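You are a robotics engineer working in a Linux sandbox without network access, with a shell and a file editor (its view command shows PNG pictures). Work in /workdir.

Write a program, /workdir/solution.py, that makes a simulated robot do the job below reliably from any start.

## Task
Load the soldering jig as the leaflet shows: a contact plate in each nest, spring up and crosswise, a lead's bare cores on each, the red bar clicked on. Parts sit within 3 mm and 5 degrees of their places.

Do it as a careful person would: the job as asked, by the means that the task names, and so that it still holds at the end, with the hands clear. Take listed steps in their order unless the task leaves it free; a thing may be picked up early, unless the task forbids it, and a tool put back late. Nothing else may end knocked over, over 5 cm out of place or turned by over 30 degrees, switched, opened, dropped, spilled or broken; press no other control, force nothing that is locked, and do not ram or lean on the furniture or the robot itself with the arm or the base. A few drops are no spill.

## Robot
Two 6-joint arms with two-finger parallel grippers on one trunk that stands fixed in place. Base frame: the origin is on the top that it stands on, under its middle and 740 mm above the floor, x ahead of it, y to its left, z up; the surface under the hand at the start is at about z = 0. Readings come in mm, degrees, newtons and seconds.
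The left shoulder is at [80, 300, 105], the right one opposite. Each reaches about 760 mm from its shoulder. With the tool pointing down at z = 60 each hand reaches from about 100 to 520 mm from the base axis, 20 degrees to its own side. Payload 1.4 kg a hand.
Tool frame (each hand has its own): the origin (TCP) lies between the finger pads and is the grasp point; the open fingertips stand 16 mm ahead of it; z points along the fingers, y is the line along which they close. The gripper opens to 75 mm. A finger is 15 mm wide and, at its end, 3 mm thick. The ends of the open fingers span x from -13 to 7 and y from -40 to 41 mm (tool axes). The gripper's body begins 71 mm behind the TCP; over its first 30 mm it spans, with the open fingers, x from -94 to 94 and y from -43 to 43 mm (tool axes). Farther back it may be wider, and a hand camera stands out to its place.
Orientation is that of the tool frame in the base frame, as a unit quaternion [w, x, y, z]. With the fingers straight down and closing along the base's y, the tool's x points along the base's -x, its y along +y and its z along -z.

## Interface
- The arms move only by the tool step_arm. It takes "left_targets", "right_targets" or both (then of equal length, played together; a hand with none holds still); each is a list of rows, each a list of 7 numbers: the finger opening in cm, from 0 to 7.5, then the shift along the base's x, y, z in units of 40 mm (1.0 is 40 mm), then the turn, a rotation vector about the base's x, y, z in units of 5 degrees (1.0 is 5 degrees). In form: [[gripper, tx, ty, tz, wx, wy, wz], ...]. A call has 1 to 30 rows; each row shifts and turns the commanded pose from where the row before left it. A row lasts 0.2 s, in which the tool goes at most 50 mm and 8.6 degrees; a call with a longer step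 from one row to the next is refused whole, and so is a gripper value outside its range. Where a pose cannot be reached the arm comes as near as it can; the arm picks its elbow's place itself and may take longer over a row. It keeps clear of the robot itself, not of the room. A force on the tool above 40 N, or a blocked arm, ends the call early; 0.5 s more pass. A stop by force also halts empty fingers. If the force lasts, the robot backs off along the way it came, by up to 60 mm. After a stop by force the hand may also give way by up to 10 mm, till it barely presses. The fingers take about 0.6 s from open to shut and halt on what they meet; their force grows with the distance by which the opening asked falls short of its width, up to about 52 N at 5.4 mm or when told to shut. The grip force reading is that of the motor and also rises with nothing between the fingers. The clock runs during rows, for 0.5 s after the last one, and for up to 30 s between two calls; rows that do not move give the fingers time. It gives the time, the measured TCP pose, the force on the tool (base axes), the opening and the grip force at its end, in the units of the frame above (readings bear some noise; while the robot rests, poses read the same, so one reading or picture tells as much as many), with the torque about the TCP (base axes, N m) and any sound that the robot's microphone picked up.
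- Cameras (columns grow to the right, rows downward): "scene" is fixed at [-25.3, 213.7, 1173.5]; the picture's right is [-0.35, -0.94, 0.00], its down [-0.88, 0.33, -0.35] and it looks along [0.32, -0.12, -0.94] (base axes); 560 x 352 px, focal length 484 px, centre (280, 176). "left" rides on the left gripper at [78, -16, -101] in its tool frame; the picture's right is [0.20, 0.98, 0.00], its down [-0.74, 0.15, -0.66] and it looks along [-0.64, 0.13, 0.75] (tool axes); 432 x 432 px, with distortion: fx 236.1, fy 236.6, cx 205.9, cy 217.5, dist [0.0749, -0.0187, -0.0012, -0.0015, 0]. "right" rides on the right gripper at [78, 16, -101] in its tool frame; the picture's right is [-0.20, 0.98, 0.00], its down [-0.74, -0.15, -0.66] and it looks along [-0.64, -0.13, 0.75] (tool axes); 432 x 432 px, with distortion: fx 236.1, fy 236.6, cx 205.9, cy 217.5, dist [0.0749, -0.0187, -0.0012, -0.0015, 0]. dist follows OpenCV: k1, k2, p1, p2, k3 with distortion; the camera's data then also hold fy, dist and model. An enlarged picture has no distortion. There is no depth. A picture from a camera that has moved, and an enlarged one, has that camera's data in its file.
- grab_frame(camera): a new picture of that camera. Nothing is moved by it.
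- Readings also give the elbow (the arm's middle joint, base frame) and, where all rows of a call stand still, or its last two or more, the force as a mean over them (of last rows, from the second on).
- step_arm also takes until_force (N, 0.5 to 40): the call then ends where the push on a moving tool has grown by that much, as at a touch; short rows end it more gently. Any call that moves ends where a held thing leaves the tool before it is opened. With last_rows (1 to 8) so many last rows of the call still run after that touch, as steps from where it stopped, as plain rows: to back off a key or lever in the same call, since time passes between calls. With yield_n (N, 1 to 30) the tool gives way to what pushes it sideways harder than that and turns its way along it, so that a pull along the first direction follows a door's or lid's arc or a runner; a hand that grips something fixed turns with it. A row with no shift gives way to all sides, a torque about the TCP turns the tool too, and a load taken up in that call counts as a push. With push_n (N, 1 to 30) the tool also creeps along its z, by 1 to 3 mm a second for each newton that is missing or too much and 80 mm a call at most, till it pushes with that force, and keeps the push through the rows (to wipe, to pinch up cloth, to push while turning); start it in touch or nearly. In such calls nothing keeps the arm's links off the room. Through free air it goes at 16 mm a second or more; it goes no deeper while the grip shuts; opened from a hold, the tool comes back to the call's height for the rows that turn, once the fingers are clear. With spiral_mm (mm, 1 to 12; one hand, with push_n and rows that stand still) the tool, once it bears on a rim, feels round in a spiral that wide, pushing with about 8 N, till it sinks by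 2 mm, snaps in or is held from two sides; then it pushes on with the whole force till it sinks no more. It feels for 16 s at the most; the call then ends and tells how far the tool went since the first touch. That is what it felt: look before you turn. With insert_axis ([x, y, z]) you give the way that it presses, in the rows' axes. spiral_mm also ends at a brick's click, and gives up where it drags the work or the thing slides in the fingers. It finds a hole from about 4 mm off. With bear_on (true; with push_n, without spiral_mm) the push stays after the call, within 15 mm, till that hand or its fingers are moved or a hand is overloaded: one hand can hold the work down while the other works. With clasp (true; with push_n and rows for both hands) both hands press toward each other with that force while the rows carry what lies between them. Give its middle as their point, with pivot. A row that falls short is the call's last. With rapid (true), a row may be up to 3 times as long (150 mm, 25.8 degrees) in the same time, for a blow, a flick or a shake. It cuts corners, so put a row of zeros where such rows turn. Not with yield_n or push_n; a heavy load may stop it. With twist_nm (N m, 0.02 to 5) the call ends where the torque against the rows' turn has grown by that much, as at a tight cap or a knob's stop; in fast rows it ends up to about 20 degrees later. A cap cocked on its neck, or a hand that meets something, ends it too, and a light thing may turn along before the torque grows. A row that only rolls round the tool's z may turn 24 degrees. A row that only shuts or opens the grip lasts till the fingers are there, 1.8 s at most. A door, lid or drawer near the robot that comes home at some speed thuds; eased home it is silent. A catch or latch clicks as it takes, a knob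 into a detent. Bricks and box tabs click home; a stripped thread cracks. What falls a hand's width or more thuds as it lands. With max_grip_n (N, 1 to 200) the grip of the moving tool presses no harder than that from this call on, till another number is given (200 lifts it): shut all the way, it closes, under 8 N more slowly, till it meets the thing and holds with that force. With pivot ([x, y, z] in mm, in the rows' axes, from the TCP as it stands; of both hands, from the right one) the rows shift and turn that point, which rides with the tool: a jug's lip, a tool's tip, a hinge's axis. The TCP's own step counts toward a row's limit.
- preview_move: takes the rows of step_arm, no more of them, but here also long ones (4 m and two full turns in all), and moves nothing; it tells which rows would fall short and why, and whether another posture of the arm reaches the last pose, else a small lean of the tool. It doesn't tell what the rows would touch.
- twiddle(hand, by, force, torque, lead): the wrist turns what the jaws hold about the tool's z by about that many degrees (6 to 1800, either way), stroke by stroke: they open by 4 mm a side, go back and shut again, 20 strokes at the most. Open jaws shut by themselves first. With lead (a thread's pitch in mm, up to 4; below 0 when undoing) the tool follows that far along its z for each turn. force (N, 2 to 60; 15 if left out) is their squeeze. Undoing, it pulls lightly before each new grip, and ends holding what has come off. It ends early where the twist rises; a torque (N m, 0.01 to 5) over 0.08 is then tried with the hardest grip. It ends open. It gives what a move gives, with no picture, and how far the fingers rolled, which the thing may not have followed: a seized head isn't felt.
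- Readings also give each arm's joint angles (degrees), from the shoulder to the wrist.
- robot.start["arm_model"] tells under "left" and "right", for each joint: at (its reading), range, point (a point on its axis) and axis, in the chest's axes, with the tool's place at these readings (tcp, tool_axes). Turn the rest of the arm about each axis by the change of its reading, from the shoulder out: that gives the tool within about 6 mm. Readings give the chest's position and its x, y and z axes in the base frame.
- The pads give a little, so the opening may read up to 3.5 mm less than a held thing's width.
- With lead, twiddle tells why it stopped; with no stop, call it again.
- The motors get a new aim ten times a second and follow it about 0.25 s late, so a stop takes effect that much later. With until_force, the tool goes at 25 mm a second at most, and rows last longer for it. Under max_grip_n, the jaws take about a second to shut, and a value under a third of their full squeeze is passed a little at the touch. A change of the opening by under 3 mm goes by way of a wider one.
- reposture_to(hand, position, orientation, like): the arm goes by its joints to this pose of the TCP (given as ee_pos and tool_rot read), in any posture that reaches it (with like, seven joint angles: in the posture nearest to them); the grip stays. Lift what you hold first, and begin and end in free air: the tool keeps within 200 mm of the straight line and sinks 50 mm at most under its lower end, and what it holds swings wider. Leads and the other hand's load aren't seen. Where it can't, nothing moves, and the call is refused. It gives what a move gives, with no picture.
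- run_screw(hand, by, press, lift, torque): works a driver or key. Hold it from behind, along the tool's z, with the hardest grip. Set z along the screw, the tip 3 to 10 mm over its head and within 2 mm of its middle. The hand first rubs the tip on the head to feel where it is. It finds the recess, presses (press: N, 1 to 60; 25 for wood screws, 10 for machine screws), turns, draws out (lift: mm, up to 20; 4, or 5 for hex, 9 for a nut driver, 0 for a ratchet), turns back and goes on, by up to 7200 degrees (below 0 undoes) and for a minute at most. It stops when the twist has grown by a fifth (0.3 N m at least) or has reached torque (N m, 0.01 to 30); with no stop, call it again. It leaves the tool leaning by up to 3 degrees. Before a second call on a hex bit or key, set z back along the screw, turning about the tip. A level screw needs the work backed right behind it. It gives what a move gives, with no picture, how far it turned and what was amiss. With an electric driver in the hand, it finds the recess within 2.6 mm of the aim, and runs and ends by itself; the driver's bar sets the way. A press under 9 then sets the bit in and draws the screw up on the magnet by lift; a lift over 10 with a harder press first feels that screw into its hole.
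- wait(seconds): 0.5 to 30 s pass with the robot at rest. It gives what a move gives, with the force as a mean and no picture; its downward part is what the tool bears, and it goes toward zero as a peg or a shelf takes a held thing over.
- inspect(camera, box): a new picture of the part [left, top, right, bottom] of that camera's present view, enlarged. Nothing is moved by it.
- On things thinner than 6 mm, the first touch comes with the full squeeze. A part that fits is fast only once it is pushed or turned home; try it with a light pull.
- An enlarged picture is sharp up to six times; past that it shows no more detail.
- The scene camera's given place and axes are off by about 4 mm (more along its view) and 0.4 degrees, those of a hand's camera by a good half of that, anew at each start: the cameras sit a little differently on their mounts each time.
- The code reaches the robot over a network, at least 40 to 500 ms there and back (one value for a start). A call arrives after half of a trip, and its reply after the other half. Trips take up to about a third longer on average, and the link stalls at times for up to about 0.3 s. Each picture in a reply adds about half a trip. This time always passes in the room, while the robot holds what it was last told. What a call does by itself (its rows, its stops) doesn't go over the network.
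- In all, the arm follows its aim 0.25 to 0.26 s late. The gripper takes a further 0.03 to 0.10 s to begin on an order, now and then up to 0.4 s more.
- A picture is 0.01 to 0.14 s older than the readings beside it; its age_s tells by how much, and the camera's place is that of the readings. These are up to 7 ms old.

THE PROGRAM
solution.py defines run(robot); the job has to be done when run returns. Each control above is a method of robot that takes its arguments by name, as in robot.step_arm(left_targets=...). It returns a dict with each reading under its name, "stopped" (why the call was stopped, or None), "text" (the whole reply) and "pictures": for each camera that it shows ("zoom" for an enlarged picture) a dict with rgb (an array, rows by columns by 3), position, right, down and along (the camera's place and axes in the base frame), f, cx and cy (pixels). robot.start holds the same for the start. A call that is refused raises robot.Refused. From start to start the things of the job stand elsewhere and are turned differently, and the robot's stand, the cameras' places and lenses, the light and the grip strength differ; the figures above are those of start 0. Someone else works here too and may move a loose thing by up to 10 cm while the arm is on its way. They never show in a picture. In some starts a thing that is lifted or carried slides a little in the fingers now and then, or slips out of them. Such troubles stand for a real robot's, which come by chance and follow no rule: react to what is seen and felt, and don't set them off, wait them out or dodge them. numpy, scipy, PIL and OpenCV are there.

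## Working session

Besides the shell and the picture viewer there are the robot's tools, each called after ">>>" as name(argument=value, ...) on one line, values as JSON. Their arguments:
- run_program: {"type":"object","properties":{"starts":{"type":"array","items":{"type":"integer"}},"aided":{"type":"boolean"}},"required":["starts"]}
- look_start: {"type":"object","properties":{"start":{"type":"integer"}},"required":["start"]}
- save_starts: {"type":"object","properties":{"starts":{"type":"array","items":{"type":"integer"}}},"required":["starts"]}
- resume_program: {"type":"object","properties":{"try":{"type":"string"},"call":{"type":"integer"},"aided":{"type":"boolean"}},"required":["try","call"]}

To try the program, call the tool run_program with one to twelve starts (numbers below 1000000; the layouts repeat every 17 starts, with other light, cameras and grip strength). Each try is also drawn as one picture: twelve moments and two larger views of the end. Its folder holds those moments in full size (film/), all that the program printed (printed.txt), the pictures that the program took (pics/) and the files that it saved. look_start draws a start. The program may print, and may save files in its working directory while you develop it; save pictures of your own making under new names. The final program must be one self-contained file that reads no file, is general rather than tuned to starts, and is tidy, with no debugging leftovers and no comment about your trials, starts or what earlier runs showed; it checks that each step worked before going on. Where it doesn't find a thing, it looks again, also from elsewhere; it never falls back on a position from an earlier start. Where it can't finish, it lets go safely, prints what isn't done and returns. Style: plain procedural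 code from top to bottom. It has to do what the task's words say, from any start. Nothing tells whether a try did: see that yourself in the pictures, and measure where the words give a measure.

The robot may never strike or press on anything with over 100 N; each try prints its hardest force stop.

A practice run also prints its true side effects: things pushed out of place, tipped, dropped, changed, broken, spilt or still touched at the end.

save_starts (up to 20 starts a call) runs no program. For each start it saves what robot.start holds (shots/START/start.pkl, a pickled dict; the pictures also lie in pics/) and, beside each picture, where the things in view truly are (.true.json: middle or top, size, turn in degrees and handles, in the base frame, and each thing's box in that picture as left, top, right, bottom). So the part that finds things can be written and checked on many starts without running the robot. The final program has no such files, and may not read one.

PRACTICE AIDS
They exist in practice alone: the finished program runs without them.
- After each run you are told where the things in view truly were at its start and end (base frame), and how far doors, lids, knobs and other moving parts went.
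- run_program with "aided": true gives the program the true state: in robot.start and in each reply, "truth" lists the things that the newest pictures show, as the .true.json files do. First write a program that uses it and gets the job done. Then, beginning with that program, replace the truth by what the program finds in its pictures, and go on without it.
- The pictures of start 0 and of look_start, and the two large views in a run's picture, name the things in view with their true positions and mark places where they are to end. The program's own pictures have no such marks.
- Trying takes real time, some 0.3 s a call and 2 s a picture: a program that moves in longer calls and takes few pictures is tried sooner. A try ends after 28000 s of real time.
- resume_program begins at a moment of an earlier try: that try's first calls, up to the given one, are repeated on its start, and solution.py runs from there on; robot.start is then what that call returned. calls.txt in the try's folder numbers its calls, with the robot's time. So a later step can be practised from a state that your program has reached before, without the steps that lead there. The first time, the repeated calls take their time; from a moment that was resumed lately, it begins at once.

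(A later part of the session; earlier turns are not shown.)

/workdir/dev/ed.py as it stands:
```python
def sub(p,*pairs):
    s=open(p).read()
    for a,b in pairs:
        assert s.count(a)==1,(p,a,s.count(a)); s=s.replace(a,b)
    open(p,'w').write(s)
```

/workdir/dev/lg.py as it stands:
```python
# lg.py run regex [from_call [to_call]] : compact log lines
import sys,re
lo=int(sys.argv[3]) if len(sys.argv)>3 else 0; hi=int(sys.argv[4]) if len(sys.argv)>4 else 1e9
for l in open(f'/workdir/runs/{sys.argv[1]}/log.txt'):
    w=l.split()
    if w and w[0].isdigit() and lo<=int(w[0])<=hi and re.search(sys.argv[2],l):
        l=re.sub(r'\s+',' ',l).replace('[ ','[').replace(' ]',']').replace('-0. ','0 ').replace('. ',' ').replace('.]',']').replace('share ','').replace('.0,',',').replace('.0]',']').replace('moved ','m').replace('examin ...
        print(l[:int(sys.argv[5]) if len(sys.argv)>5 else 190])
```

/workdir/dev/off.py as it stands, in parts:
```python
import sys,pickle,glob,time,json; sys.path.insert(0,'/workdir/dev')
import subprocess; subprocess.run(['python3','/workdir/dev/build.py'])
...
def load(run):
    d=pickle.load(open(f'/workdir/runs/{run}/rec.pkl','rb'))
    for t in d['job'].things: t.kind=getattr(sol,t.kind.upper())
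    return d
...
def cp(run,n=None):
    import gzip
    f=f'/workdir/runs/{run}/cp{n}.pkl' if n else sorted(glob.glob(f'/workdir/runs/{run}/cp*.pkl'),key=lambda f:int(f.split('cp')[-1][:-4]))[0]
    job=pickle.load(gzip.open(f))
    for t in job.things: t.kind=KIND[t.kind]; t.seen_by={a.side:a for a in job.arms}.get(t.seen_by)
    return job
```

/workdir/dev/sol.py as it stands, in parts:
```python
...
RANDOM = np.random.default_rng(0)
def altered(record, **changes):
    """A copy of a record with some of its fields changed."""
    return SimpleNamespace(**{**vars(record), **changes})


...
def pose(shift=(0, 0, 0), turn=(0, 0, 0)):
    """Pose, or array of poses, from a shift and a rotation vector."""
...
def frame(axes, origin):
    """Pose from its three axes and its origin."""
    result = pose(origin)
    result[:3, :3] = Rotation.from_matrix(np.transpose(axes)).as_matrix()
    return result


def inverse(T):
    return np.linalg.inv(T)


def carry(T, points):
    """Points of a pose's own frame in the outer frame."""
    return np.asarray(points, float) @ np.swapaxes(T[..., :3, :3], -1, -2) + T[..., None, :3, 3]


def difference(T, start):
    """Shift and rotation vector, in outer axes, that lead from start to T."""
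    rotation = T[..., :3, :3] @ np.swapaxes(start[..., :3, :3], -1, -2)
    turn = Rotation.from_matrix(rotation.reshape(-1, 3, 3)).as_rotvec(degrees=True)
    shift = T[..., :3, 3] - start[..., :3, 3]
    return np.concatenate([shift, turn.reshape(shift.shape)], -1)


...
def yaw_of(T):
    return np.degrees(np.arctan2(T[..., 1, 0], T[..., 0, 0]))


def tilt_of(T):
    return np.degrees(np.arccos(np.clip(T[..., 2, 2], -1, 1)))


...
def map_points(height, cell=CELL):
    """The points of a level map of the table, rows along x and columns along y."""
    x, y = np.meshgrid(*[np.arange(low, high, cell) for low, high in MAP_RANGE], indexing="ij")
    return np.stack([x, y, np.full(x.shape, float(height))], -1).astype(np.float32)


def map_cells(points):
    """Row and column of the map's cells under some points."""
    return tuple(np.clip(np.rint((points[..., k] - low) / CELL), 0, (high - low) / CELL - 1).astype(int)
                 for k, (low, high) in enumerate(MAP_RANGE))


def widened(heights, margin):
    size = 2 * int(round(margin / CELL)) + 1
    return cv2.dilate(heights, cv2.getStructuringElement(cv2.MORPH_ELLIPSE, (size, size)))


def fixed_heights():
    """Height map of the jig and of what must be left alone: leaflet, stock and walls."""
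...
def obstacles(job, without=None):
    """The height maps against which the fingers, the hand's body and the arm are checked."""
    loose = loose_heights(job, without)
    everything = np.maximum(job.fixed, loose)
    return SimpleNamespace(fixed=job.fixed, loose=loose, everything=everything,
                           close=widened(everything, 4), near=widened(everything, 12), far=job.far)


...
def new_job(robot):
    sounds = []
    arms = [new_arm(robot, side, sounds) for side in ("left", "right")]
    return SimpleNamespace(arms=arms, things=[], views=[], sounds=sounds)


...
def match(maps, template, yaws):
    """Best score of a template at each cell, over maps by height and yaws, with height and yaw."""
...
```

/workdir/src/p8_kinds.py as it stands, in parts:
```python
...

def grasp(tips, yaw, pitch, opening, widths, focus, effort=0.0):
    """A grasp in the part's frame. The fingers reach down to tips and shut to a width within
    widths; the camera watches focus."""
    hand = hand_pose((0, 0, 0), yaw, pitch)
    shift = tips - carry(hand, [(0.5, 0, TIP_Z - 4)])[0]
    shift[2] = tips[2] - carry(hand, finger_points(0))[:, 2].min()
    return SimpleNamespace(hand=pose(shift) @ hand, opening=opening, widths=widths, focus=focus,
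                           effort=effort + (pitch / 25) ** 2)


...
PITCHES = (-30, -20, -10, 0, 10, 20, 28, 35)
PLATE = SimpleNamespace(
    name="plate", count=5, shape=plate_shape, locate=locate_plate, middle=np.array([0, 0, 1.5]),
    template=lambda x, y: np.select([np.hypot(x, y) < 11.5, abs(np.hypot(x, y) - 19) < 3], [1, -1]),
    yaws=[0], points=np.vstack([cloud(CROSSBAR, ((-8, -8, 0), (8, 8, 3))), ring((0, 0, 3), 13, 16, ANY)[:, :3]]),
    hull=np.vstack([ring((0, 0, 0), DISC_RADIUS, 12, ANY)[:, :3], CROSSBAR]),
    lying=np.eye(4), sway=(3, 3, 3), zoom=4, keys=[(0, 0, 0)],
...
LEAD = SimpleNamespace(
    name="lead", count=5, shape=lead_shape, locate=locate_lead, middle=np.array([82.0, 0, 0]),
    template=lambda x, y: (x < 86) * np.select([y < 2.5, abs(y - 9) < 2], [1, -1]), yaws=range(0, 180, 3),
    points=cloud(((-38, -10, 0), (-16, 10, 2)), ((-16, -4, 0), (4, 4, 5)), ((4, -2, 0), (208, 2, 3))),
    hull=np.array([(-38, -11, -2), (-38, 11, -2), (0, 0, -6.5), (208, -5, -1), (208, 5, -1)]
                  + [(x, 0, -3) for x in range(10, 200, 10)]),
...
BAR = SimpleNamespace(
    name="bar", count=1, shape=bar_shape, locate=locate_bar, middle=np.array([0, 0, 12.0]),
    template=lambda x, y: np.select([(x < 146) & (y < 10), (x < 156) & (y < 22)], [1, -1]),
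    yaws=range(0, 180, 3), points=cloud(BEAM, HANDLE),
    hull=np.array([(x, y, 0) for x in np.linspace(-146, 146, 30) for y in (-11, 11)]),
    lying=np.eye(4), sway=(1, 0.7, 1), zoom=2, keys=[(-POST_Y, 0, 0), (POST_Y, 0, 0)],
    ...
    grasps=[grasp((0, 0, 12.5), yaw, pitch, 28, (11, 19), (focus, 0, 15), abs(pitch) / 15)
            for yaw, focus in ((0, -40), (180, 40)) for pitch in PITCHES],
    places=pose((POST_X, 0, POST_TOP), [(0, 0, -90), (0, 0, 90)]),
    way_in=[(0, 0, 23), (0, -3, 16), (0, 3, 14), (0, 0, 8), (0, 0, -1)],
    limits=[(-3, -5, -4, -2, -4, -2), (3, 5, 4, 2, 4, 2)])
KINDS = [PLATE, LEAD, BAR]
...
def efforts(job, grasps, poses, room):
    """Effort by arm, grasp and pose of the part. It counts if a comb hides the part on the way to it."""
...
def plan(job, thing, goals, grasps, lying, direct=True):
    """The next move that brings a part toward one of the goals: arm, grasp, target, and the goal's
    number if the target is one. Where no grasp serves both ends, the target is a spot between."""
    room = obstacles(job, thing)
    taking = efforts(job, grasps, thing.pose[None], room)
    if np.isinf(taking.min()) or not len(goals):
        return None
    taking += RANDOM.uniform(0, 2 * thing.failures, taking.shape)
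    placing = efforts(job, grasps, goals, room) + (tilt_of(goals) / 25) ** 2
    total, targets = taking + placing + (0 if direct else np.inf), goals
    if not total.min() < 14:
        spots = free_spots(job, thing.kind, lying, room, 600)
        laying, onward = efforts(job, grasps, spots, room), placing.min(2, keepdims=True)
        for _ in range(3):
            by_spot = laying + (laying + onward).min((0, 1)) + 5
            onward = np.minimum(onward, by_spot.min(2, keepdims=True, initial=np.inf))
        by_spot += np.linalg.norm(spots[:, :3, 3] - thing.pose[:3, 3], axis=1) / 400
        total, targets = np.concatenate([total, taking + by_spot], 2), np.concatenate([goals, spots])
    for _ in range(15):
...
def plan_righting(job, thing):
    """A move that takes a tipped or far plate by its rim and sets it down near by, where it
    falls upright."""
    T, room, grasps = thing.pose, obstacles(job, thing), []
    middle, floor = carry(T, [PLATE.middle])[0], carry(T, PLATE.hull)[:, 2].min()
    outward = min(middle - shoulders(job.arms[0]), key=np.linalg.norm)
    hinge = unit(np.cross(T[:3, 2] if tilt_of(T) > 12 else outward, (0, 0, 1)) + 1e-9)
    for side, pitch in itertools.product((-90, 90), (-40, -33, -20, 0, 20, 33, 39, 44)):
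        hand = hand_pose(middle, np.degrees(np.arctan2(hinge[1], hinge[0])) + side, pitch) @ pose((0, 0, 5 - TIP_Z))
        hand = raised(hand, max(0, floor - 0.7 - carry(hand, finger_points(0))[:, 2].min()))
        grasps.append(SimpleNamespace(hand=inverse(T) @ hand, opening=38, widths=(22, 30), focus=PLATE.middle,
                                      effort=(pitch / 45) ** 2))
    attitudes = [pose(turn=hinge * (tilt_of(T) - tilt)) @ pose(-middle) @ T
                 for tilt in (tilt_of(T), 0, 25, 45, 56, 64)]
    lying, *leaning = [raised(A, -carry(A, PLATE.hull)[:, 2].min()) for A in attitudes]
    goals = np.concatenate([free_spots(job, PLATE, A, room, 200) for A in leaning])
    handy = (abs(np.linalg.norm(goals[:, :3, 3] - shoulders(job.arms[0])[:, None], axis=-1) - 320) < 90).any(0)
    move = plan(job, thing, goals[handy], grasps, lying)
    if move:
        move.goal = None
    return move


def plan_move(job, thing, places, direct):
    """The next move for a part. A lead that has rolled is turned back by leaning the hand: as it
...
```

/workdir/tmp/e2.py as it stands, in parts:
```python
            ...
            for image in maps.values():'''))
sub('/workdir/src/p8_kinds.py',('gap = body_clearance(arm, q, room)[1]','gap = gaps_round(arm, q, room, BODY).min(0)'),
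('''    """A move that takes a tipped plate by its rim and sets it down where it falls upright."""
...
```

>>> run_program(starts=[85,89,90,91,77,101,95], aided=true)

```text
start 85: the program ran to its end; ended at 878 s after 485 calls; force stops 0; side effects: none; picture: runs/026_start85/film.png
truly, at the start (base frame, mm): stripped lead middle [287.0, 460.0, 5.0], turned -38.0 degrees; riveted contact plate middle [503.0, -192.0, 7.0], turned 92.0 degrees; stripped lead middle [411.0, 379.0, 21.0], turned -74.0 degrees; riveted contact plate middle [229.0, -300.0, 7.0], turned 1.0 degrees; stripped lead middle [256.0, 30.0, 17.0], turned 177.0 degrees; riveted contact plate middle [386.0, -70.0, 19.0], turned 169.0 degrees; stripped lead middle [443.0, 43.0, 17.0], turned 2.0 degrees; riveted contact plate middle [427.0, -247.0, 25.0], turned 104.0 degrees; stripped lead middle [371.0, 254.0, 20.0], turned -84.0 degrees; clamp bar middle [438.0, -452.0, 14.0], turned -36.0 degrees; lead rack middle [423.0, 334.0, 11.0], turned -74.0 degrees; plate board middle [433.0, -242.0, 9.0], turned -90.0 degrees; plate board middle [320.0, -265.0, 9.0], turned -90.0 degrees; half-used wire spool middle [660.0, -400.0, 14.0], turned 110.0 degrees; taped grommet carton middle [650.0, 500.0, 43.0], turned -94.0 degrees; shut rosin tin middle [630.0, -510.0, 11.0], turned -65.0 degrees
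truly, at the end (base frame, mm): riveted contact plate middle [496.0, 50.0, 29.0], turned -180.0 degrees; stripped lead middle [366.0, 100.0, 27.0], turned -90.0 degrees; stripped lead middle [366.0, 50.0, 27.0], turned -90.0 degrees; stripped lead middle [366.0, 0.0, 27.0], turned -90.0 degrees; stripped lead middle [366.0, -100.0, 27.0], turned -90.0 degrees; riveted contact plate middle [496.0, 0.0, 29.0], turned -180.0 degrees; stripped lead middle [366.0, -50.0, 27.0], turned -90.0 degrees; clamp bar middle [399.0, 0.0, 45.0], turned 90.0 degrees; lead rack middle [423.0, 334.0, 11.0], turned -74.0 degrees; plate board middle [320.0, -265.0, 9.0], turned -90.0 degrees; plate board middle [433.0, -242.0, 9.0], turned -90.0 degrees; shut rosin tin middle [630.0, -510.0, 11.0], turned -65.0 degrees; taped grommet carton middle [650.0, 500.0, 43.0], turned -94.0 degrees
The jig is loaded and the bar has clicked on.

start 89: the program ran to its end; ended at 1114 s after 552 calls; force stops 0; side effects: none; picture: runs/026_start89/film.png
truly, at the start (base frame, mm): riveted contact plate middle [380.0, 151.0, 19.0], turned 115.0 degrees; stripped lead middle [310.0, 660.0, 21.0], turned -88.0 degrees; riveted contact plate middle [408.0, -105.0, 14.0], turned -2.0 degrees; stripped lead middle [311.0, 613.0, 21.0], turned -88.0 degrees; riveted contact plate middle [262.0, -91.0, 7.0], turned -164.0 degrees; riveted contact plate middle [349.0, 269.0, 19.0], turned -71.0 degrees; stripped lead middle [314.0, 519.0, 21.0], turned -88.0 degrees; riveted contact plate middle [479.0, -52.0, 7.0], turned 102.0 degrees; stripped lead middle [316.0, 472.0, 21.0], turned -88.0 degrees; clamp bar middle [373.0, -221.0, 14.0], turned -32.0 degrees; leaflet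 middle [638.0, 260.0, 133.0], turned -92.0 degrees; shut rosin tin middle [630.0, -260.0, 11.0], turned -65.0 degrees; lead rack middle [312.0, 566.0, 11.0], turned -88.0 degrees; plate board middle [423.0, -9.0, 9.0], turned -92.0 degrees; plate board middle [320.0, -15.0, 9.0], turned -90.0 degrees; half-used wire spool middle [660.0, -150.0, 14.0], turned 110.0 degrees
truly, at the end (base frame, mm): riveted contact plate middle [496.0, 299.0, 29.0], turned -180.0 degrees; stripped lead middle [366.0, 200.0, 27.0], turned -90.0 degrees; stripped lead middle [366.0, 150.0, 27.0], turned -90.0 degrees; stripped lead middle [366.0, 300.0, 27.0], turned -90.0 degrees; riveted contact plate middle [495.0, 350.0, 29.0], turned -180.0 degrees; stripped lead middle [366.0, 350.0, 27.0], turned -90.0 degrees; stripped lead middle [366.0, 250.0, 27.0], turned -90.0 degrees; clamp bar middle [399.0, 250.0, 45.0], turned -90.0 degrees; lead rack middle [312.0, 565.0, 11.0], turned -88.0 degrees
The jig is loaded and the bar has clicked on.

start 90: the program ran to its end; ended at 787 s after 478 calls; force stops 0; side effects: none; picture: runs/026_start90/film.png
truly, at the start (base frame, mm): riveted contact plate middle [241.0, 52.0, 7.0], turned -120.0 degrees; stripped lead middle [272.0, 741.0, 5.0], turned 105.0 degrees; riveted contact plate middle [372.0, -11.0, 7.0], turned 47.0 degrees; stripped lead middle [367.0, 619.0, 21.0], turned -97.0 degrees; riveted contact plate middle [470.0, 127.0, 19.0], turned 1.0 degrees; stripped lead middle [246.0, 296.0, 17.0], turned 169.0 degrees; riveted contact plate middle [453.0, 204.0, 19.0], turned 139.0 degrees; stripped lead middle [355.0, 525.0, 21.0], turned -97.0 degrees; riveted contact plate middle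 [421.0, 47.0, 7.0], turned -81.0 degrees; stripped lead middle [349.0, 479.0, 21.0], turned -97.0 degrees; clamp bar middle [225.0, -164.0, 14.0], turned -11.0 degrees; leaflet middle [635.0, 264.0, 133.0], turned -89.0 degrees; shut rosin tin middle [630.0, -260.0, 11.0], turned -65.0 degrees; plate board middle [428.0, -40.0, 9.0], turned -85.0 degrees; lead rack middle [360.0, 572.0, 11.0], turned -97.0 degrees; plate board middle [320.0, -15.0, 9.0], turned -90.0 degrees
truly, at the end (base frame, mm): riveted contact plate middle [495.0, 350.0, 29.0], turned -180.0 degrees; stripped lead middle [366.0, 250.0, 27.0], turned -90.0 degrees; riveted contact plate middle [495.0, 299.0, 29.0], turned -180.0 degrees; stripped lead middle [366.0, 150.0, 27.0], turned -90.0 degrees; riveted contact plate middle [496.0, 149.0, 29.0], turned -180.0 degrees; stripped lead middle [366.0, 300.0, 27.0], turned -90.0 degrees; riveted contact plate middle [496.0, 199.0, 29.0], turned -180.0 degrees; stripped lead middle [366.0, 200.0, 27.0], turned -90.0 degrees; riveted contact plate middle [496.0, 250.0, 29.0], turned 180.0 degrees; stripped lead middle [366.0, 350.0, 27.0], turned -90.0 degrees; clamp bar middle [399.0, 250.0, 45.0], turned -90.0 degrees; lead rack middle [360.0, 572.0, 11.0], turned -97.0 degrees
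The jig is loaded and the bar has clicked on.

start 91: the program ran to its end; ended at 1124 s after 599 calls; force stops 0; side effects: none; picture: runs/026_start91/film.png
truly, at the start (base frame, mm): riveted contact plate middle [402.0, -273.0, 7.0], turned -79.0 degrees; stripped lead middle [230.0, 394.0, 5.0], turned -57.0 degrees; riveted contact plate middle [328.0, -313.0, 5.0], turned 12.0 degrees; stripped lead middle [222.0, 73.0, 5.0], turned 91.0 degrees; riveted contact plate middle [191.0, -444.0, 12.0], turned 113.0 degrees; stripped lead middle [239.0, 212.0, 21.0], turned -94.0 degrees; riveted contact plate middle [288.0, -457.0, 7.0], turned -26.0 degrees; stripped lead middle [236.0, 166.0, 21.0], turned -94.0 degrees; riveted contact plate middle [292.0, -121.0, 19.0], turned 104.0 degrees; stripped lead middle [395.0, -63.0, 17.0], turned -3.0 degrees; clamp bar middle [321.0, -545.0, 14.0], turned 5.0 degrees; plate board middle [194.0, -384.0, 9.0], turned -92.0 degrees; lead rack middle [238.0, 212.0, 11.0], turned -94.0 degrees; taped grommet carton middle [600.0, 400.0, 43.0], turned -94.0 degrees; plate board middle [380.0, -375.0, 9.0], turned -86.0 degrees; shut rosin tin middle [580.0, -610.0, 11.0], turned -65.0 degrees
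truly, at the end (base frame, mm): riveted contact plate middle [445.0, -100.0, 29.0], turned -180.0 degrees; stripped lead middle [316.0, 0.0, 27.0], turned -90.0 degrees; riveted contact plate middle [446.0, -51.0, 29.0], turned 180.0 degrees; stripped lead middle [316.0, -150.0, 27.0], turned -90.0 degrees; riveted contact plate middle [445.0, -150.0, 29.0], turned 179.0 degrees; stripped lead middle [316.0, -50.0, 27.0], turned -90.0 degrees; riveted contact plate middle [446.0, -201.0, 29.0], turned 180.0 degrees; stripped lead middle [316.0, -100.0, 27.0], turned -90.0 degrees; riveted contact plate middle [446.0, -1.0, 29.0], turned 180.0 degrees; stripped lead middle [316.0, -200.0, 27.0], turned -90.0 degrees; clamp bar middle [349.0, -100.0, 45.0], turned 90.0 degrees; plate board middle [194.0, -384.0, 9.0], turned -92.0 degrees; plate board middle [380.0, -375.0, 9.0], turned -86.0 degrees; lead rack middle [238.0, 213.0, 11.0], turned -94.0 degrees; taped grommet carton middle [600.0, 400.0, 43.0], turned -94.0 degrees; shut rosin tin middle [580.0, -610.0, 11.0], turned -65.0 degrees
The jig is loaded and the bar has clicked on.

start 77: the program ran to its end; ended at 1238 s after 736 calls; force stops 0; side effects: none; picture: runs/026_start77/film.png
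truly, at the start (base frame, mm): riveted contact plate middle [402.0, -123.0, 7.0], turned -145.0 degrees; stripped lead middle [357.0, 632.0, 21.0], turned -93.0 degrees; riveted contact plate middle [366.0, 261.0, 19.0], turned 147.0 degrees; stripped lead middle [355.0, 585.0, 21.0], turned -93.0 degrees; riveted contact plate middle [395.0, -30.0, 7.0], turned -92.0 degrees; stripped lead middle [287.0, 765.0, 5.0], turned 49.0 degrees; riveted contact plate middle [463.0, 198.0, 19.0], turned 57.0 degrees; stripped lead middle [350.0, 491.0, 21.0], turned -93.0 degrees; riveted contact plate middle [503.0, 2.0, 7.0], turned 173.0 degrees; stripped lead middle [278.0, 391.0, 16.0], turned 120.0 degrees; clamp bar middle [179.0, -227.0, 14.0], turned -88.0 degrees; leaflet middle [637.0, 275.0, 133.0], turned -91.0 degrees; shut rosin tin middle [630.0, -260.0, 11.0], turned -65.0 degrees; lead rack middle [352.0, 538.0, 11.0], turned -93.0 degrees; plate board middle [424.0, -1.0, 9.0], turned -74.0 degrees; plate board middle [320.0, -15.0, 9.0], turned -90.0 degrees
truly, at the end (base frame, mm): riveted contact plate middle [495.0, 150.0, 29.0], turned -180.0 degrees; stripped lead middle [366.0, 350.0, 27.0], turned -90.0 degrees; riveted contact plate middle [496.0, 300.0, 29.0], turned -180.0 degrees; stripped lead middle [366.0, 200.0, 27.0], turned -90.0 degrees; stripped lead middle [366.0, 150.0, 27.0], turned -90.0 degrees; riveted contact plate middle [496.0, 199.0, 29.0], turned -180.0 degrees; stripped lead middle [366.0, 300.0, 27.0], turned -90.0 degrees; stripped lead middle [366.0, 250.0, 27.0], turned -90.0 degrees; clamp bar middle [179.0, -227.0, 14.0], turned -88.0 degrees; lead rack middle [352.0, 538.0, 11.0], turned -93.0 degrees; leaflet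 middle [637.0, 275.0, 133.0], turned -91.0 degrees
Not done: the bar is not on.

start 101: the program ran to its end; ended at 908 s after 469 calls; force stops 0; side effects: none; picture: runs/026_start101/film.png
truly, at the start (base frame, mm): riveted contact plate middle [297.0, -157.0, 19.0], turned -140.0 degrees; stripped lead middle [309.0, 418.0, 5.0], turned -87.0 degrees; riveted contact plate middle [218.0, -286.0, 7.0], turned -1.0 degrees; stripped lead middle [391.0, 306.0, 21.0], turned -92.0 degrees; riveted contact plate middle [286.0, -244.0, 7.0], turned 64.0 degrees; stripped lead middle [389.0, 259.0, 21.0], turned -92.0 degrees; riveted contact plate middle [199.0, -98.0, 19.0], turned 76.0 degrees; stripped lead middle [388.0, 212.0, 21.0], turned -92.0 degrees; riveted contact plate middle [427.0, -322.0, 17.0], turned 159.0 degrees; stripped lead middle [303.0, 7.0, 17.0], turned 169.0 degrees; clamp bar middle [156.0, -504.0, 14.0], turned -148.0 degrees; lead rack middle [389.0, 259.0, 11.0], turned -92.0 degrees; plate board middle [408.0, -346.0, 9.0], turned -107.0 degrees; plate board middle [270.0, -315.0, 9.0], turned -90.0 degrees; taped grommet carton middle [600.0, 450.0, 43.0], turned -94.0 degrees; leaflet middle [584.0, -95.0, 133.0], turned -91.0 degrees
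truly, at the end (base frame, mm): riveted contact plate middle [446.0, 1.0, 29.0], turned 180.0 degrees; stripped lead middle [316.0, 0.0, 27.0], turned -90.0 degrees; riveted contact plate middle [446.0, -99.0, 29.0], turned -180.0 degrees; stripped lead middle [316.0, -50.0, 27.0], turned -90.0 degrees; riveted contact plate middle [446.0, -150.0, 29.0], turned 179.0 degrees; stripped lead middle [316.0, -100.0, 27.0], turned -90.0 degrees; riveted contact plate middle [445.0, 51.0, 29.0], turned -180.0 degrees; stripped lead middle [316.0, -150.0, 27.0], turned -90.0 degrees; riveted contact plate middle [446.0, -50.0, 29.0], turned 180.0 degrees; stripped lead middle [316.0, 50.0, 27.0], turned -90.0 degrees; clamp bar middle [349.0, -50.0, 45.0], turned 90.0 degrees; plate board middle [270.0, -315.0, 9.0], turned -90.0 degrees; plate board middle [408.0, -346.0, 9.0], turned -107.0 degrees; lead rack middle [389.0, 259.0, 11.0], turned -92.0 degrees; shut rosin tin middle [580.0, -560.0, 11.0], turned -65.0 degrees; taped grommet carton middle [600.0, 450.0, 43.0], turned -94.0 degrees
The jig is loaded and the bar has clicked on.

start 95: the program ran to its end; ended at 1132 s after 569 calls; force stops 0; side effects: none; picture: runs/026_start95/film.png
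truly, at the start (base frame, mm): riveted contact plate middle [466.0, -168.0, 13.0], turned -178.0 degrees; stripped lead middle [140.0, 520.0, 5.0], turned 10.0 degrees; riveted contact plate middle [328.0, -295.0, 23.0], turned 41.0 degrees; stripped lead middle [256.0, 385.0, 21.0], turned -75.0 degrees; riveted contact plate middle [446.0, -275.0, 21.0], turned 140.0 degrees; stripped lead middle [268.0, 339.0, 21.0], turned -75.0 degrees; riveted contact plate middle [282.0, -340.0, 7.0], turned -102.0 degrees; stripped lead middle [280.0, 294.0, 21.0], turned -75.0 degrees; stripped lead middle [208.0, 25.0, 17.0], turned -177.0 degrees; clamp bar middle [299.0, -411.0, 14.0], turned -178.0 degrees; plate board middle [428.0, -267.0, 9.0], turned -68.0 degrees; plate board middle [320.0, -306.0, 9.0], turned -92.0 degrees; lead rack middle [268.0, 339.0, 11.0], turned -75.0 degrees; half-used wire spool middle [610.0, -400.0, 14.0], turned 110.0 degrees; taped grommet carton middle [600.0, 500.0, 43.0], turned -94.0 degrees; shut rosin tin middle [580.0, -510.0, 11.0], turned -65.0 degrees
truly, at the end (base frame, mm): riveted contact plate middle [446.0, 100.0, 29.0], turned -180.0 degrees; stripped lead middle [316.0, -100.0, 27.0], turned -90.0 degrees; riveted contact plate middle [446.0, -49.0, 29.0], turned 177.0 degrees; stripped lead middle [316.0, -50.0, 27.0], turned -90.0 degrees; riveted contact plate middle [446.0, -1.0, 29.0], turned 180.0 degrees; stripped lead middle [316.0, 50.0, 27.0], turned -90.0 degrees; riveted contact plate middle [446.0, -99.0, 29.0], turned 180.0 degrees; stripped lead middle [316.0, 0.0, 27.0], turned -90.0 degrees; riveted contact plate middle [446.0, 49.0, 29.0], turned -180.0 degrees; stripped lead middle [316.0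, 100.0, 27.0], turned -90.0 degrees; clamp bar middle [349.0, 0.0, 45.0], turned -90.0 degrees; lead rack middle [268.0, 339.0, 11.0], turned -75.0 degrees; plate board middle [320.0, -306.0, 9.0], turned -92.0 degrees; plate board middle [428.0, -267.0, 9.0], turned -68.0 degrees; shut rosin tin middle [580.0, -510.0, 11.0], turned -65.0 degrees; taped grommet carton middle [600.0, 500.0, 43.0], turned -94.0 degrees
The jig is loaded and the bar has clicked on.
```

```bash
cd /workdir; tail -12 tmp/mem.txt | cut -c1-90; grep -c "NO ROUTE" runs/026_*/log.txt | tr '\n' ' '; grep -c "cannot carry" runs/026_*/log.txt | tr '\n' ' '; echo; n=$(grep LOADED runs/026_start77/log.txt | head -1 | cut -d' ' -f1); python3 dev/lg.py 026_start77 'bar|!|ROUTE|carry|spotted' $n 900 170 | head -50; python3 dev/lg.py 026_start77 'plan|shut' 0 $n 120
```

```text
22:29:58 1752 2235 239/15.4/python3.13 238/13.6/python3.13 235/14.0/python3.13 235/13.1/py
22:31:58 1769 2217 249/14.6/python3.13 239/15.8/python3.13 235/13.8/python3.13 235/13.4/py
22:33:58 1765 2221 249/14.3/python3.13 239/15.3/python3.13 235/13.8/python3.13 235/13.1/py
22:35:58 1774 2212 249/13.7/python3.13 242/13.5/python3.13 239/14.5/python3.13 235/13.9/py
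22:37:59 1603 2383 249/13.6/python3.13 242/14.4/python3.13 239/14.1/python3.13 235/13.6/py
22:39:59 1233 2753 249/13.2/python3.13 242/13.8/python3.13 235/13.3/python3.13 227/13.5/py
22:41:59 1046 2940 243/13.6/python3.13 240/13.1/python3.13 235/13.2/python3.13 18/0.8/proc
22:43:59 673 3313 268/12.9/python3.13 16/0.8/process_api 15/0.5/python3.13 13/0.8/python3.
22:45:59 448 3539 15/0.5/python3.13 15/0.7/process_api 13/0.8/python3.13 3/0.0/ps 
22:47:59 438 3548 13/0.8/python3.13 13/0.7/process_api 3/0.0/ps 3/0.0/awk 
22:49:59 315 3672 13/0.8/python3.13 13/0.7/process_api 3/0.0/ps 3/0.0/bash 
22:51:59 316 3670 13/0.8/python3.13 13/0.7/process_api 3/0.0/ps 3/0.0/awk 
runs/026_start101/log.txt:0 runs/026_start77/log.txt:0 runs/026_start85/log.txt:0 runs/026_start89/log.txt:0 runs/026_start90/log.txt:0 runs/026_start91/log.txt:0 runs/026_start95/log.txt:0 runs/026_start101/log.txt:0 runs/026_start77/log.txt:0 runs/026_start85/log.txt:0 runs/026_start89/log.txt:0 runs/026_start90/log.txt:0 runs/026_start91/log.txt:0 runs/026_start95/log.txt:0 
467 840 ex bar #94 at [-198.2 -478.3 4.5] yaw 92 tilt 1 m[1.8 -68.3 4.5 -0.2 0.9 -0.9] 0.62/375 TRUE [179, -227, 14] y-88.0 t0 
519 914 spotted 
571 989 spotted b[-198 -446 12]0.64 
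623 1065 spotted b[-200 -406 12]0.53 
627 1074 ex bar #95 at [-197.9 -478.1 4.1] yaw 92 tilt 1 m[2.1 -72.1 4.1 -0.5 1 -1] 0.65/372 TRUE [179, -227, 14] y-88.0 t0 
679 1145 spotted b[-200 -420 12]0.55 
683 1155 ex bar #96 at [-197.8 -477.9 3.5] yaw 92 tilt 1 m[2.2 -57.9 3.5 -0.7 1.1 -1.2] 0.66/379 TRUE [179, -227, 14] y-88.0 t0 
735 1228 spotted 
116 208 plan plate left 0 3.20 [118.3 -100 22] tilt 0 [-3 -5.2 22.7 22 -22 88] 12 
123 234 shut 0.70 
147 262 plan plate right None 12.04 [-47.3 -187 0] tilt 0 [-3 6.5 22.3 -27.4 -27.4 -86.9] 12 
154 296 shut 0.70 
162 307 plan plate left 3 1.00 [118.3 100 22] tilt 0 [-3 0.5 21.8 0 0 90] 12 
170 334 shut 0.80 
189 355 plan plate left 1 8.07 [118.3 0 22] tilt 0 [-3 -1.6 22.6 7.9 -7.9 89.8] 12 
193 371 shut 0.80 
212 393 plan plate left 1 0.97 [118.3 50 22] tilt 0 [-3 -0.5 21.8 0 0 -90] 12 
216 408 shut 0.50 
235 427 plan plate left 0 1.47 [118.3 -50 22] tilt 0 [-3 1.6 22.6 -7.9 -7.9 -89.8] 12 
239 439 shut 0.50 
270 482 plan lead left 0 20.76 [-92.8 -100 29] tilt 0 [52.4 0 11.8 0.1 -20 -0] 16 
274 509 shut 4.80 
299 545 plan lead left None 17.22 [64 -334.2 6.5] tilt 1 [113.6 0 11.5 15.7 0.1 179.3] 16 
303 569 shut 4.80 
314 589 plan lead left 1 2.70 [-92.8 0 29] tilt 0 [58.6 0.2 11.3 -0.9 10 -0.1] 16 
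320 610 shut 5.20 
345 649 plan lead left 1 3.08 [-92.8 50 29] tilt 0 [58.6 0 11.3 0 10 -0] 16 
349 661 shut 5.30 
374 696 plan lead left 1 2.04 [-92.8 100 29] tilt 0 [46.5 0 10.7 -0.1 0 0] 16 
379 712 shut 5.00 
404 748 plan lead left 0 2.88 [-92.8 -50 29] tilt 0 [58.6 0 11.3 -0.1 10 -0] 16 
409 763 shut 5.00 
```

```bash
cd /workdir; python3 - <<'EOF'
import sys; sys.path.insert(0,'/workdir/dev')
from ed import sub
sub('/workdir/src/p8_kinds.py',
('''def grasp(tips, yaw, pitch, opening, widths, focus, effort=0.0):
    """A grasp in the part's frame. The fingers reach down to tips and shut to a width within
    widths; the camera watches focus."""''','''def grasp(tips, yaw, pitch, opening, widths, focus, effort=0.0, final=True):
    """A grasp in the part's frame. The fingers reach down to tips and shut to a width within
    widths; the camera watches focus. Only a final grasp may set the part in its place."""'''),
('''                           effort=effort + (pitch / 25) ** 2)''','''                           effort=effort + (pitch / 25) ** 2, final=final)'''),
('''            for yaw, focus in ((0, -40), (180, 40)) for pitch in PITCHES],''',
'''            for yaw, focus in ((0, -40), (180, 40)) for pitch in PITCHES]
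    + [grasp((x, 0, 1.5), yaw, pitch, 34, (17, 24), (focus, 0, 10), 5, final=False)
       for x, yaw, focus in ((-90, 0, -130), (70, 0, 30), (90, 180, 130), (-70, 180, -30))
       for pitch in (-25, 0, 20, 35)],'''),
('''(tilt_of(goals) / 25) ** 2
''','''(tilt_of(goals) / 25) ** 2
    placing[:, [not way.final for way in grasps]] = np.inf
'''),
('''effort=(pitch / 45) ** 2))''','''effort=(pitch / 45) ** 2, final=True))'''))
EOF
cat > tmp/q.py <<'EOF'
# reach coverage after random 100 mm moves
import sys; sys.path.insert(0,'/workdir/dev')
from off import *
def layout(s):
    T={}
    for f in glob.glob(f'shots/{s}/**/*.true.json',recursive=True):
        d=json.load(open(f)); d=d if isinstance(d,list) else d.get('things',d)
        for t in d: T[(t['name'],tuple(t['centre']))]=t
    T=list(T.values()); tin=[t for t in T if 'tin' in t['name']]
    o=np.array([tin[0]['centre'][0]-253,tin[0]['centre'][1]+510,0]) if tin else {0:(377,0,0),10:(327,0,0),16:(327,-50,0)}[s]
    class R: start=pickle.load(open(f'shots/{s}/start.pkl','rb'))
    job=new_job(R)
    for a in job.arms: a.base=pose(-np.array(o))
    job.fixed=fixed_heights(); job.far=widened(job.fixed,46); job.boards=np.zeros_like(job.fixed); job.unseen=job.fixed>9999
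    for t in T:
        P=pose(np.array(t['centre'])-o,(0,0,t['yaw']))
        k=PLATE if 'contact' in t['name'] else LEAD if 'stripped' in t['name'] else BAR if 'clamp bar' in t['name'] else None
        if k: job.things.append(SimpleNamespace(kind=k,place=None,failures=0,pose=P@{'plate':pose((0,0,-7)),'lead':pose(turn=(0,0,90))@pose((-83.3,0,0)),'bar':pose((0,0,-14))}[k.name]))
        elif 'rack' in t['name'] or 'board' in t['name']:
            h=np.array(t['size'])/2; L=carry(inverse(P),map_points(0)); job.boards[(abs(L[...,:2])<h[:2]).all(-1)]=18
    return job,o
if __name__=='__main__':
  tot={}
  for s in range(17):
    job,o=layout(s); room=obstacles(altered(job,things=[]))
    for k in KINDS:
        P=[]
        for th in job.things:
            if th.kind is k and th.pose[2,3]<9:
                a=RANDOM.uniform(0,6.283,40); r=RANDOM.uniform(50,100,40)
                c=carry(th.pose,[k.middle])[0]*(1,1,0)
                P+=list(pose(c+np.c_[r*np.cos(a),r*np.sin(a),0*a],np.outer(yaw_of(th.pose)+RANDOM.uniform(-20,20,40),(0,0,1)))@pose(-k.middle*(1,1,0))@k.lying)
        if not P: continue
        P=np.array(P); pts=carry(P,k.hull); B=carry(inverse(job.arms[0].base),pts)
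        ok=(room.close[map_cells(pts)]==0).all(1)&(B[...,0]>40).all(1)&(np.hypot(B[...,0]-60,abs(B[...,1])-300)>65).all(1)&(pts[...,1]>-700).all(1); P=P[ok]
        if not len(P): continue
        E=efforts(job,k.grasps,P,room).min((0,1)); bad=np.isinf(E)
        t=tot.setdefault(k.name,[0,0]); t[0]+=bad.sum(); t[1]+=len(P)
        if bad.any(): print(s,k.name,bad.sum(),'/',len(P),[(*(carry(p,[k.middle])[0][:2]+o[:2]).round().astype(int).tolist(),int(yaw_of(p))) for p in P[bad][:4]])
  print(tot)
EOF
python3 tmp/q.py; cat > tmp/r5.py <<'EOF'
import sys; sys.path.insert(0,'/workdir/dev')
from off import *
job=cp('026_start77',467); th=[t for t in job.things if t.kind is BAR][0]
for k in range(3):
    t0=time.time(); m=plan_move(job,th,BAR.places,True); print(m.arm.side,m.goal,m.effort,m.target[:3,3],yaw_of(m.target),difference(m.grasp.hand,pose(turn=(0,180,0))),time.time()-t0)
    if m.goal is not None: break
    th.pose=m.target
EOF
python3 tmp/r5.py
```

```text
0 plate 7 / 38 [(146, -269, -18), (148, -246, -8), (139, -341, 20), (150, -315, 4)]
3 plate 1 / 61 [(547, -11, -167)]
3 lead 3 / 28 [(364, 768, 163), (345, 783, 167), (411, 770, 178)]
4 lead 6 / 25 [(274, 805, 160), (305, 801, 155), (276, 806, 174), (275, 821, 157)]
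6 plate 1 / 89 [(119, -386, 103)]
7 plate 5 / 75 [(116, -211, 31), (105, -151, 20), (114, -181, 34), (132, -130, 10)]
9 lead 15 / 26 [(306, 817, 131), (349, 787, 145), (367, 733, 134), (366, 720, 134)]
9 bar 2 / 23 [(154, -290, -103), (125, -185, -78)]
11 plate 1 / 28 [(524, -207, -53)]
13 plate 4 / 63 [(534, -152, -161), (521, -111, -164), (521, -113, -159), (556, -112, -142)]
14 lead 6 / 22 [(428, 807, 20), (447, 802, 36), (424, 820, 26), (469, 818, 51)]
15 plate 1 / 46 [(116, 9, 125)]
15 lead 1 / 31 [(345, 763, -19)]
16 plate 9 / 33 [(156, -333, -3), (148, -290, -2), (136, -326, 2), (162, -338, 13)]
{'plate': [np.int64(29), 930], 'lead': [np.int64(31), 412], 'bar': [np.int64(2), 368]}
right None 20.65374118653064 [-122.81 -313.52    0.  ] 128.74067181806612 [75.52  0.   18.03  0.   25.    0.  ] 23.677137851715088
left 0 1.1174690537847256 [21.8  0.  31.7] -89.99999999999999 [ -0.5   0.   28.5   0.    0.  180. ] 2.890995740890503
```

```bash
cd /workdir; cat > dev/build.py <<'EOF'
import sys,glob,re
src=''.join(open(f).read() for f in sorted(glob.glob('/workdir/src/p*.py')))
open('/workdir/dev/sol.py','w').write(src)
final=''.join(l for l in src.splitlines(True) if not re.match(r'\s*(note|checkpoint)\(',l))
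open('/workdir/dev/final.py','w').write(final)
if len(sys.argv)>1 and sys.argv[1]=='final': open('/workdir/solution.py','w').write(final)
elif len(sys.argv)>1: open('/workdir/solution.py','w').write(src+'\n'+open('/workdir/dev/rec.py').read()+'\n'+open(f'/workdir/dev/{sys.argv[2]}.py').read())
EOF
python3 dev/build.py; awk 'length>100' dev/final.py | wc -l; awk 'length>110{print FILENAME": "FNR": "$0}' src/p*.py | grep -v "note(" ; python3 -m pyflakes dev/final.py 2>&1 | head; which black ruff autopep8
```

```text
71
src/p4_shapes.py: 91:     return np.vstack([np.c_[points @ plane, -side * unit(after - before) @ plane, np.tile(-RED, (len(points), 1))]
src/p4_shapes.py: 96:     edges = [grommet_outline(eye), rod_outline(eye, (11, 0, 0), (SHEATH_END - 2, 0, 0), CABLE_RADIUS, 5, -RED)]
src/p4_shapes.py: 98:         edges += [rod_outline(eye, *rear, CORE_RADIUS, 1.8, colour), rod_outline(eye, *front, CORE_RADIUS, 3, colour)]
src/p5_move.py: 15:     RANDOM.uniform((-0.5, 3, -0.6, -0.4, -0.6), (1.4, 24, 0.5, 1, 1.3), (150, 2, 5)).clip(0, (1, 24, 1, 1, 1))])
src/p6_find.py: 25:         near = np.ix_(abs(points[:, 0, 0] - eye[0]) < 1.6 * eye[2], abs(points[0, :, 1] - eye[1]) < 1.6 * eye[2])
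src/p6_find.py: 181:         apart = np.linalg.norm((options[:, None] - [view.q for view in views]) * (1, 1, 1, 1, 1, 0.4), axis=-1)
src/p7_parts.py: 87:     for leans in ([(0, 0)], [(yaw, 35) for yaw in range(0, 360, 60)] + [(yaw, 85) for yaw in range(0, 180, 30)]):
src/p7_parts.py: 88:         starts = [pose(middle, (0, 0, yaw)) @ pose(turn=(tilt, 0, 0)) @ pose(-PLATE.middle) for yaw, tilt in leans]
src/p7_parts.py: 96:             results.append(best_guess([view], plate_shape, guesses, spread_of(2, 6) + in_depth(view, middle, 4), 0.22))
src/p8_kinds.py: 25:                            hands=np.array([hand_pose((0, 0, 0), *way) for way in itertools.product(yaws, pitches)]))
src/p8_kinds.py: 35:     yaws=[0], points=np.vstack([cloud(CROSSBAR, ((-8, -8, 0), (8, 8, 3))), ring((0, 0, 3), 13, 16, ANY)[:, :3]]),
src/p8_kinds.py: 54:             for x, yaw, focus, opening, effort in ((56, 0, 16, 16, 0), (46, 0, 10, 16, 0.5), (65, 0, 20, 12, 2.5),
src/p8_kinds.py: 131:     return find_route(altered(arm, q=start, held=thing, grip=inverse(way.hand), opening=0), goal, room) is not None
src/p8_kinds.py: 174:         hand = hand_pose(middle, np.degrees(np.arctan2(hinge[1], hinge[0])) + side, pitch) @ pose((0, 0, 5 - TIP_Z))
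src/p8_kinds.py: 182:     handy = (abs(np.linalg.norm(goals[:, :3, 3] - shoulders(job.arms[0])[:, None], axis=-1) - 320) < 90).any(0)
src/p9_handle.py: 85:         views = photograph(job, thing, kind.check, [thing.seen_by]) or photograph(job, thing, kind.check, job.arms)
src/p9_handle.py: 167:             if np.linalg.norm((carry(held_pose(arm), kind.keys) - carry(entry, kind.keys))[:, :2], axis=1).max() < 1.3:
src/pa_main.py: 85:         if not all([confirm(job, thing, 1.4) for thing in parts_of(job, PLATE, True) + parts_of(job, LEAD, True)]):
python3.13: No module named pyflakeswhich: no black in (/usr/local/sbin:/usr/local/bin:/usr/sbin:/usr/bin:/sbin:/bin)
which: no ruff in (/usr/local/sbin:/usr/local/bin:/usr/sbin:/usr/bin:/sbin:/bin)
which: no autopep8 in (/usr/local/sbin:/usr/local/bin:/usr/sbin:/usr/bin:/sbin:/bin)
```

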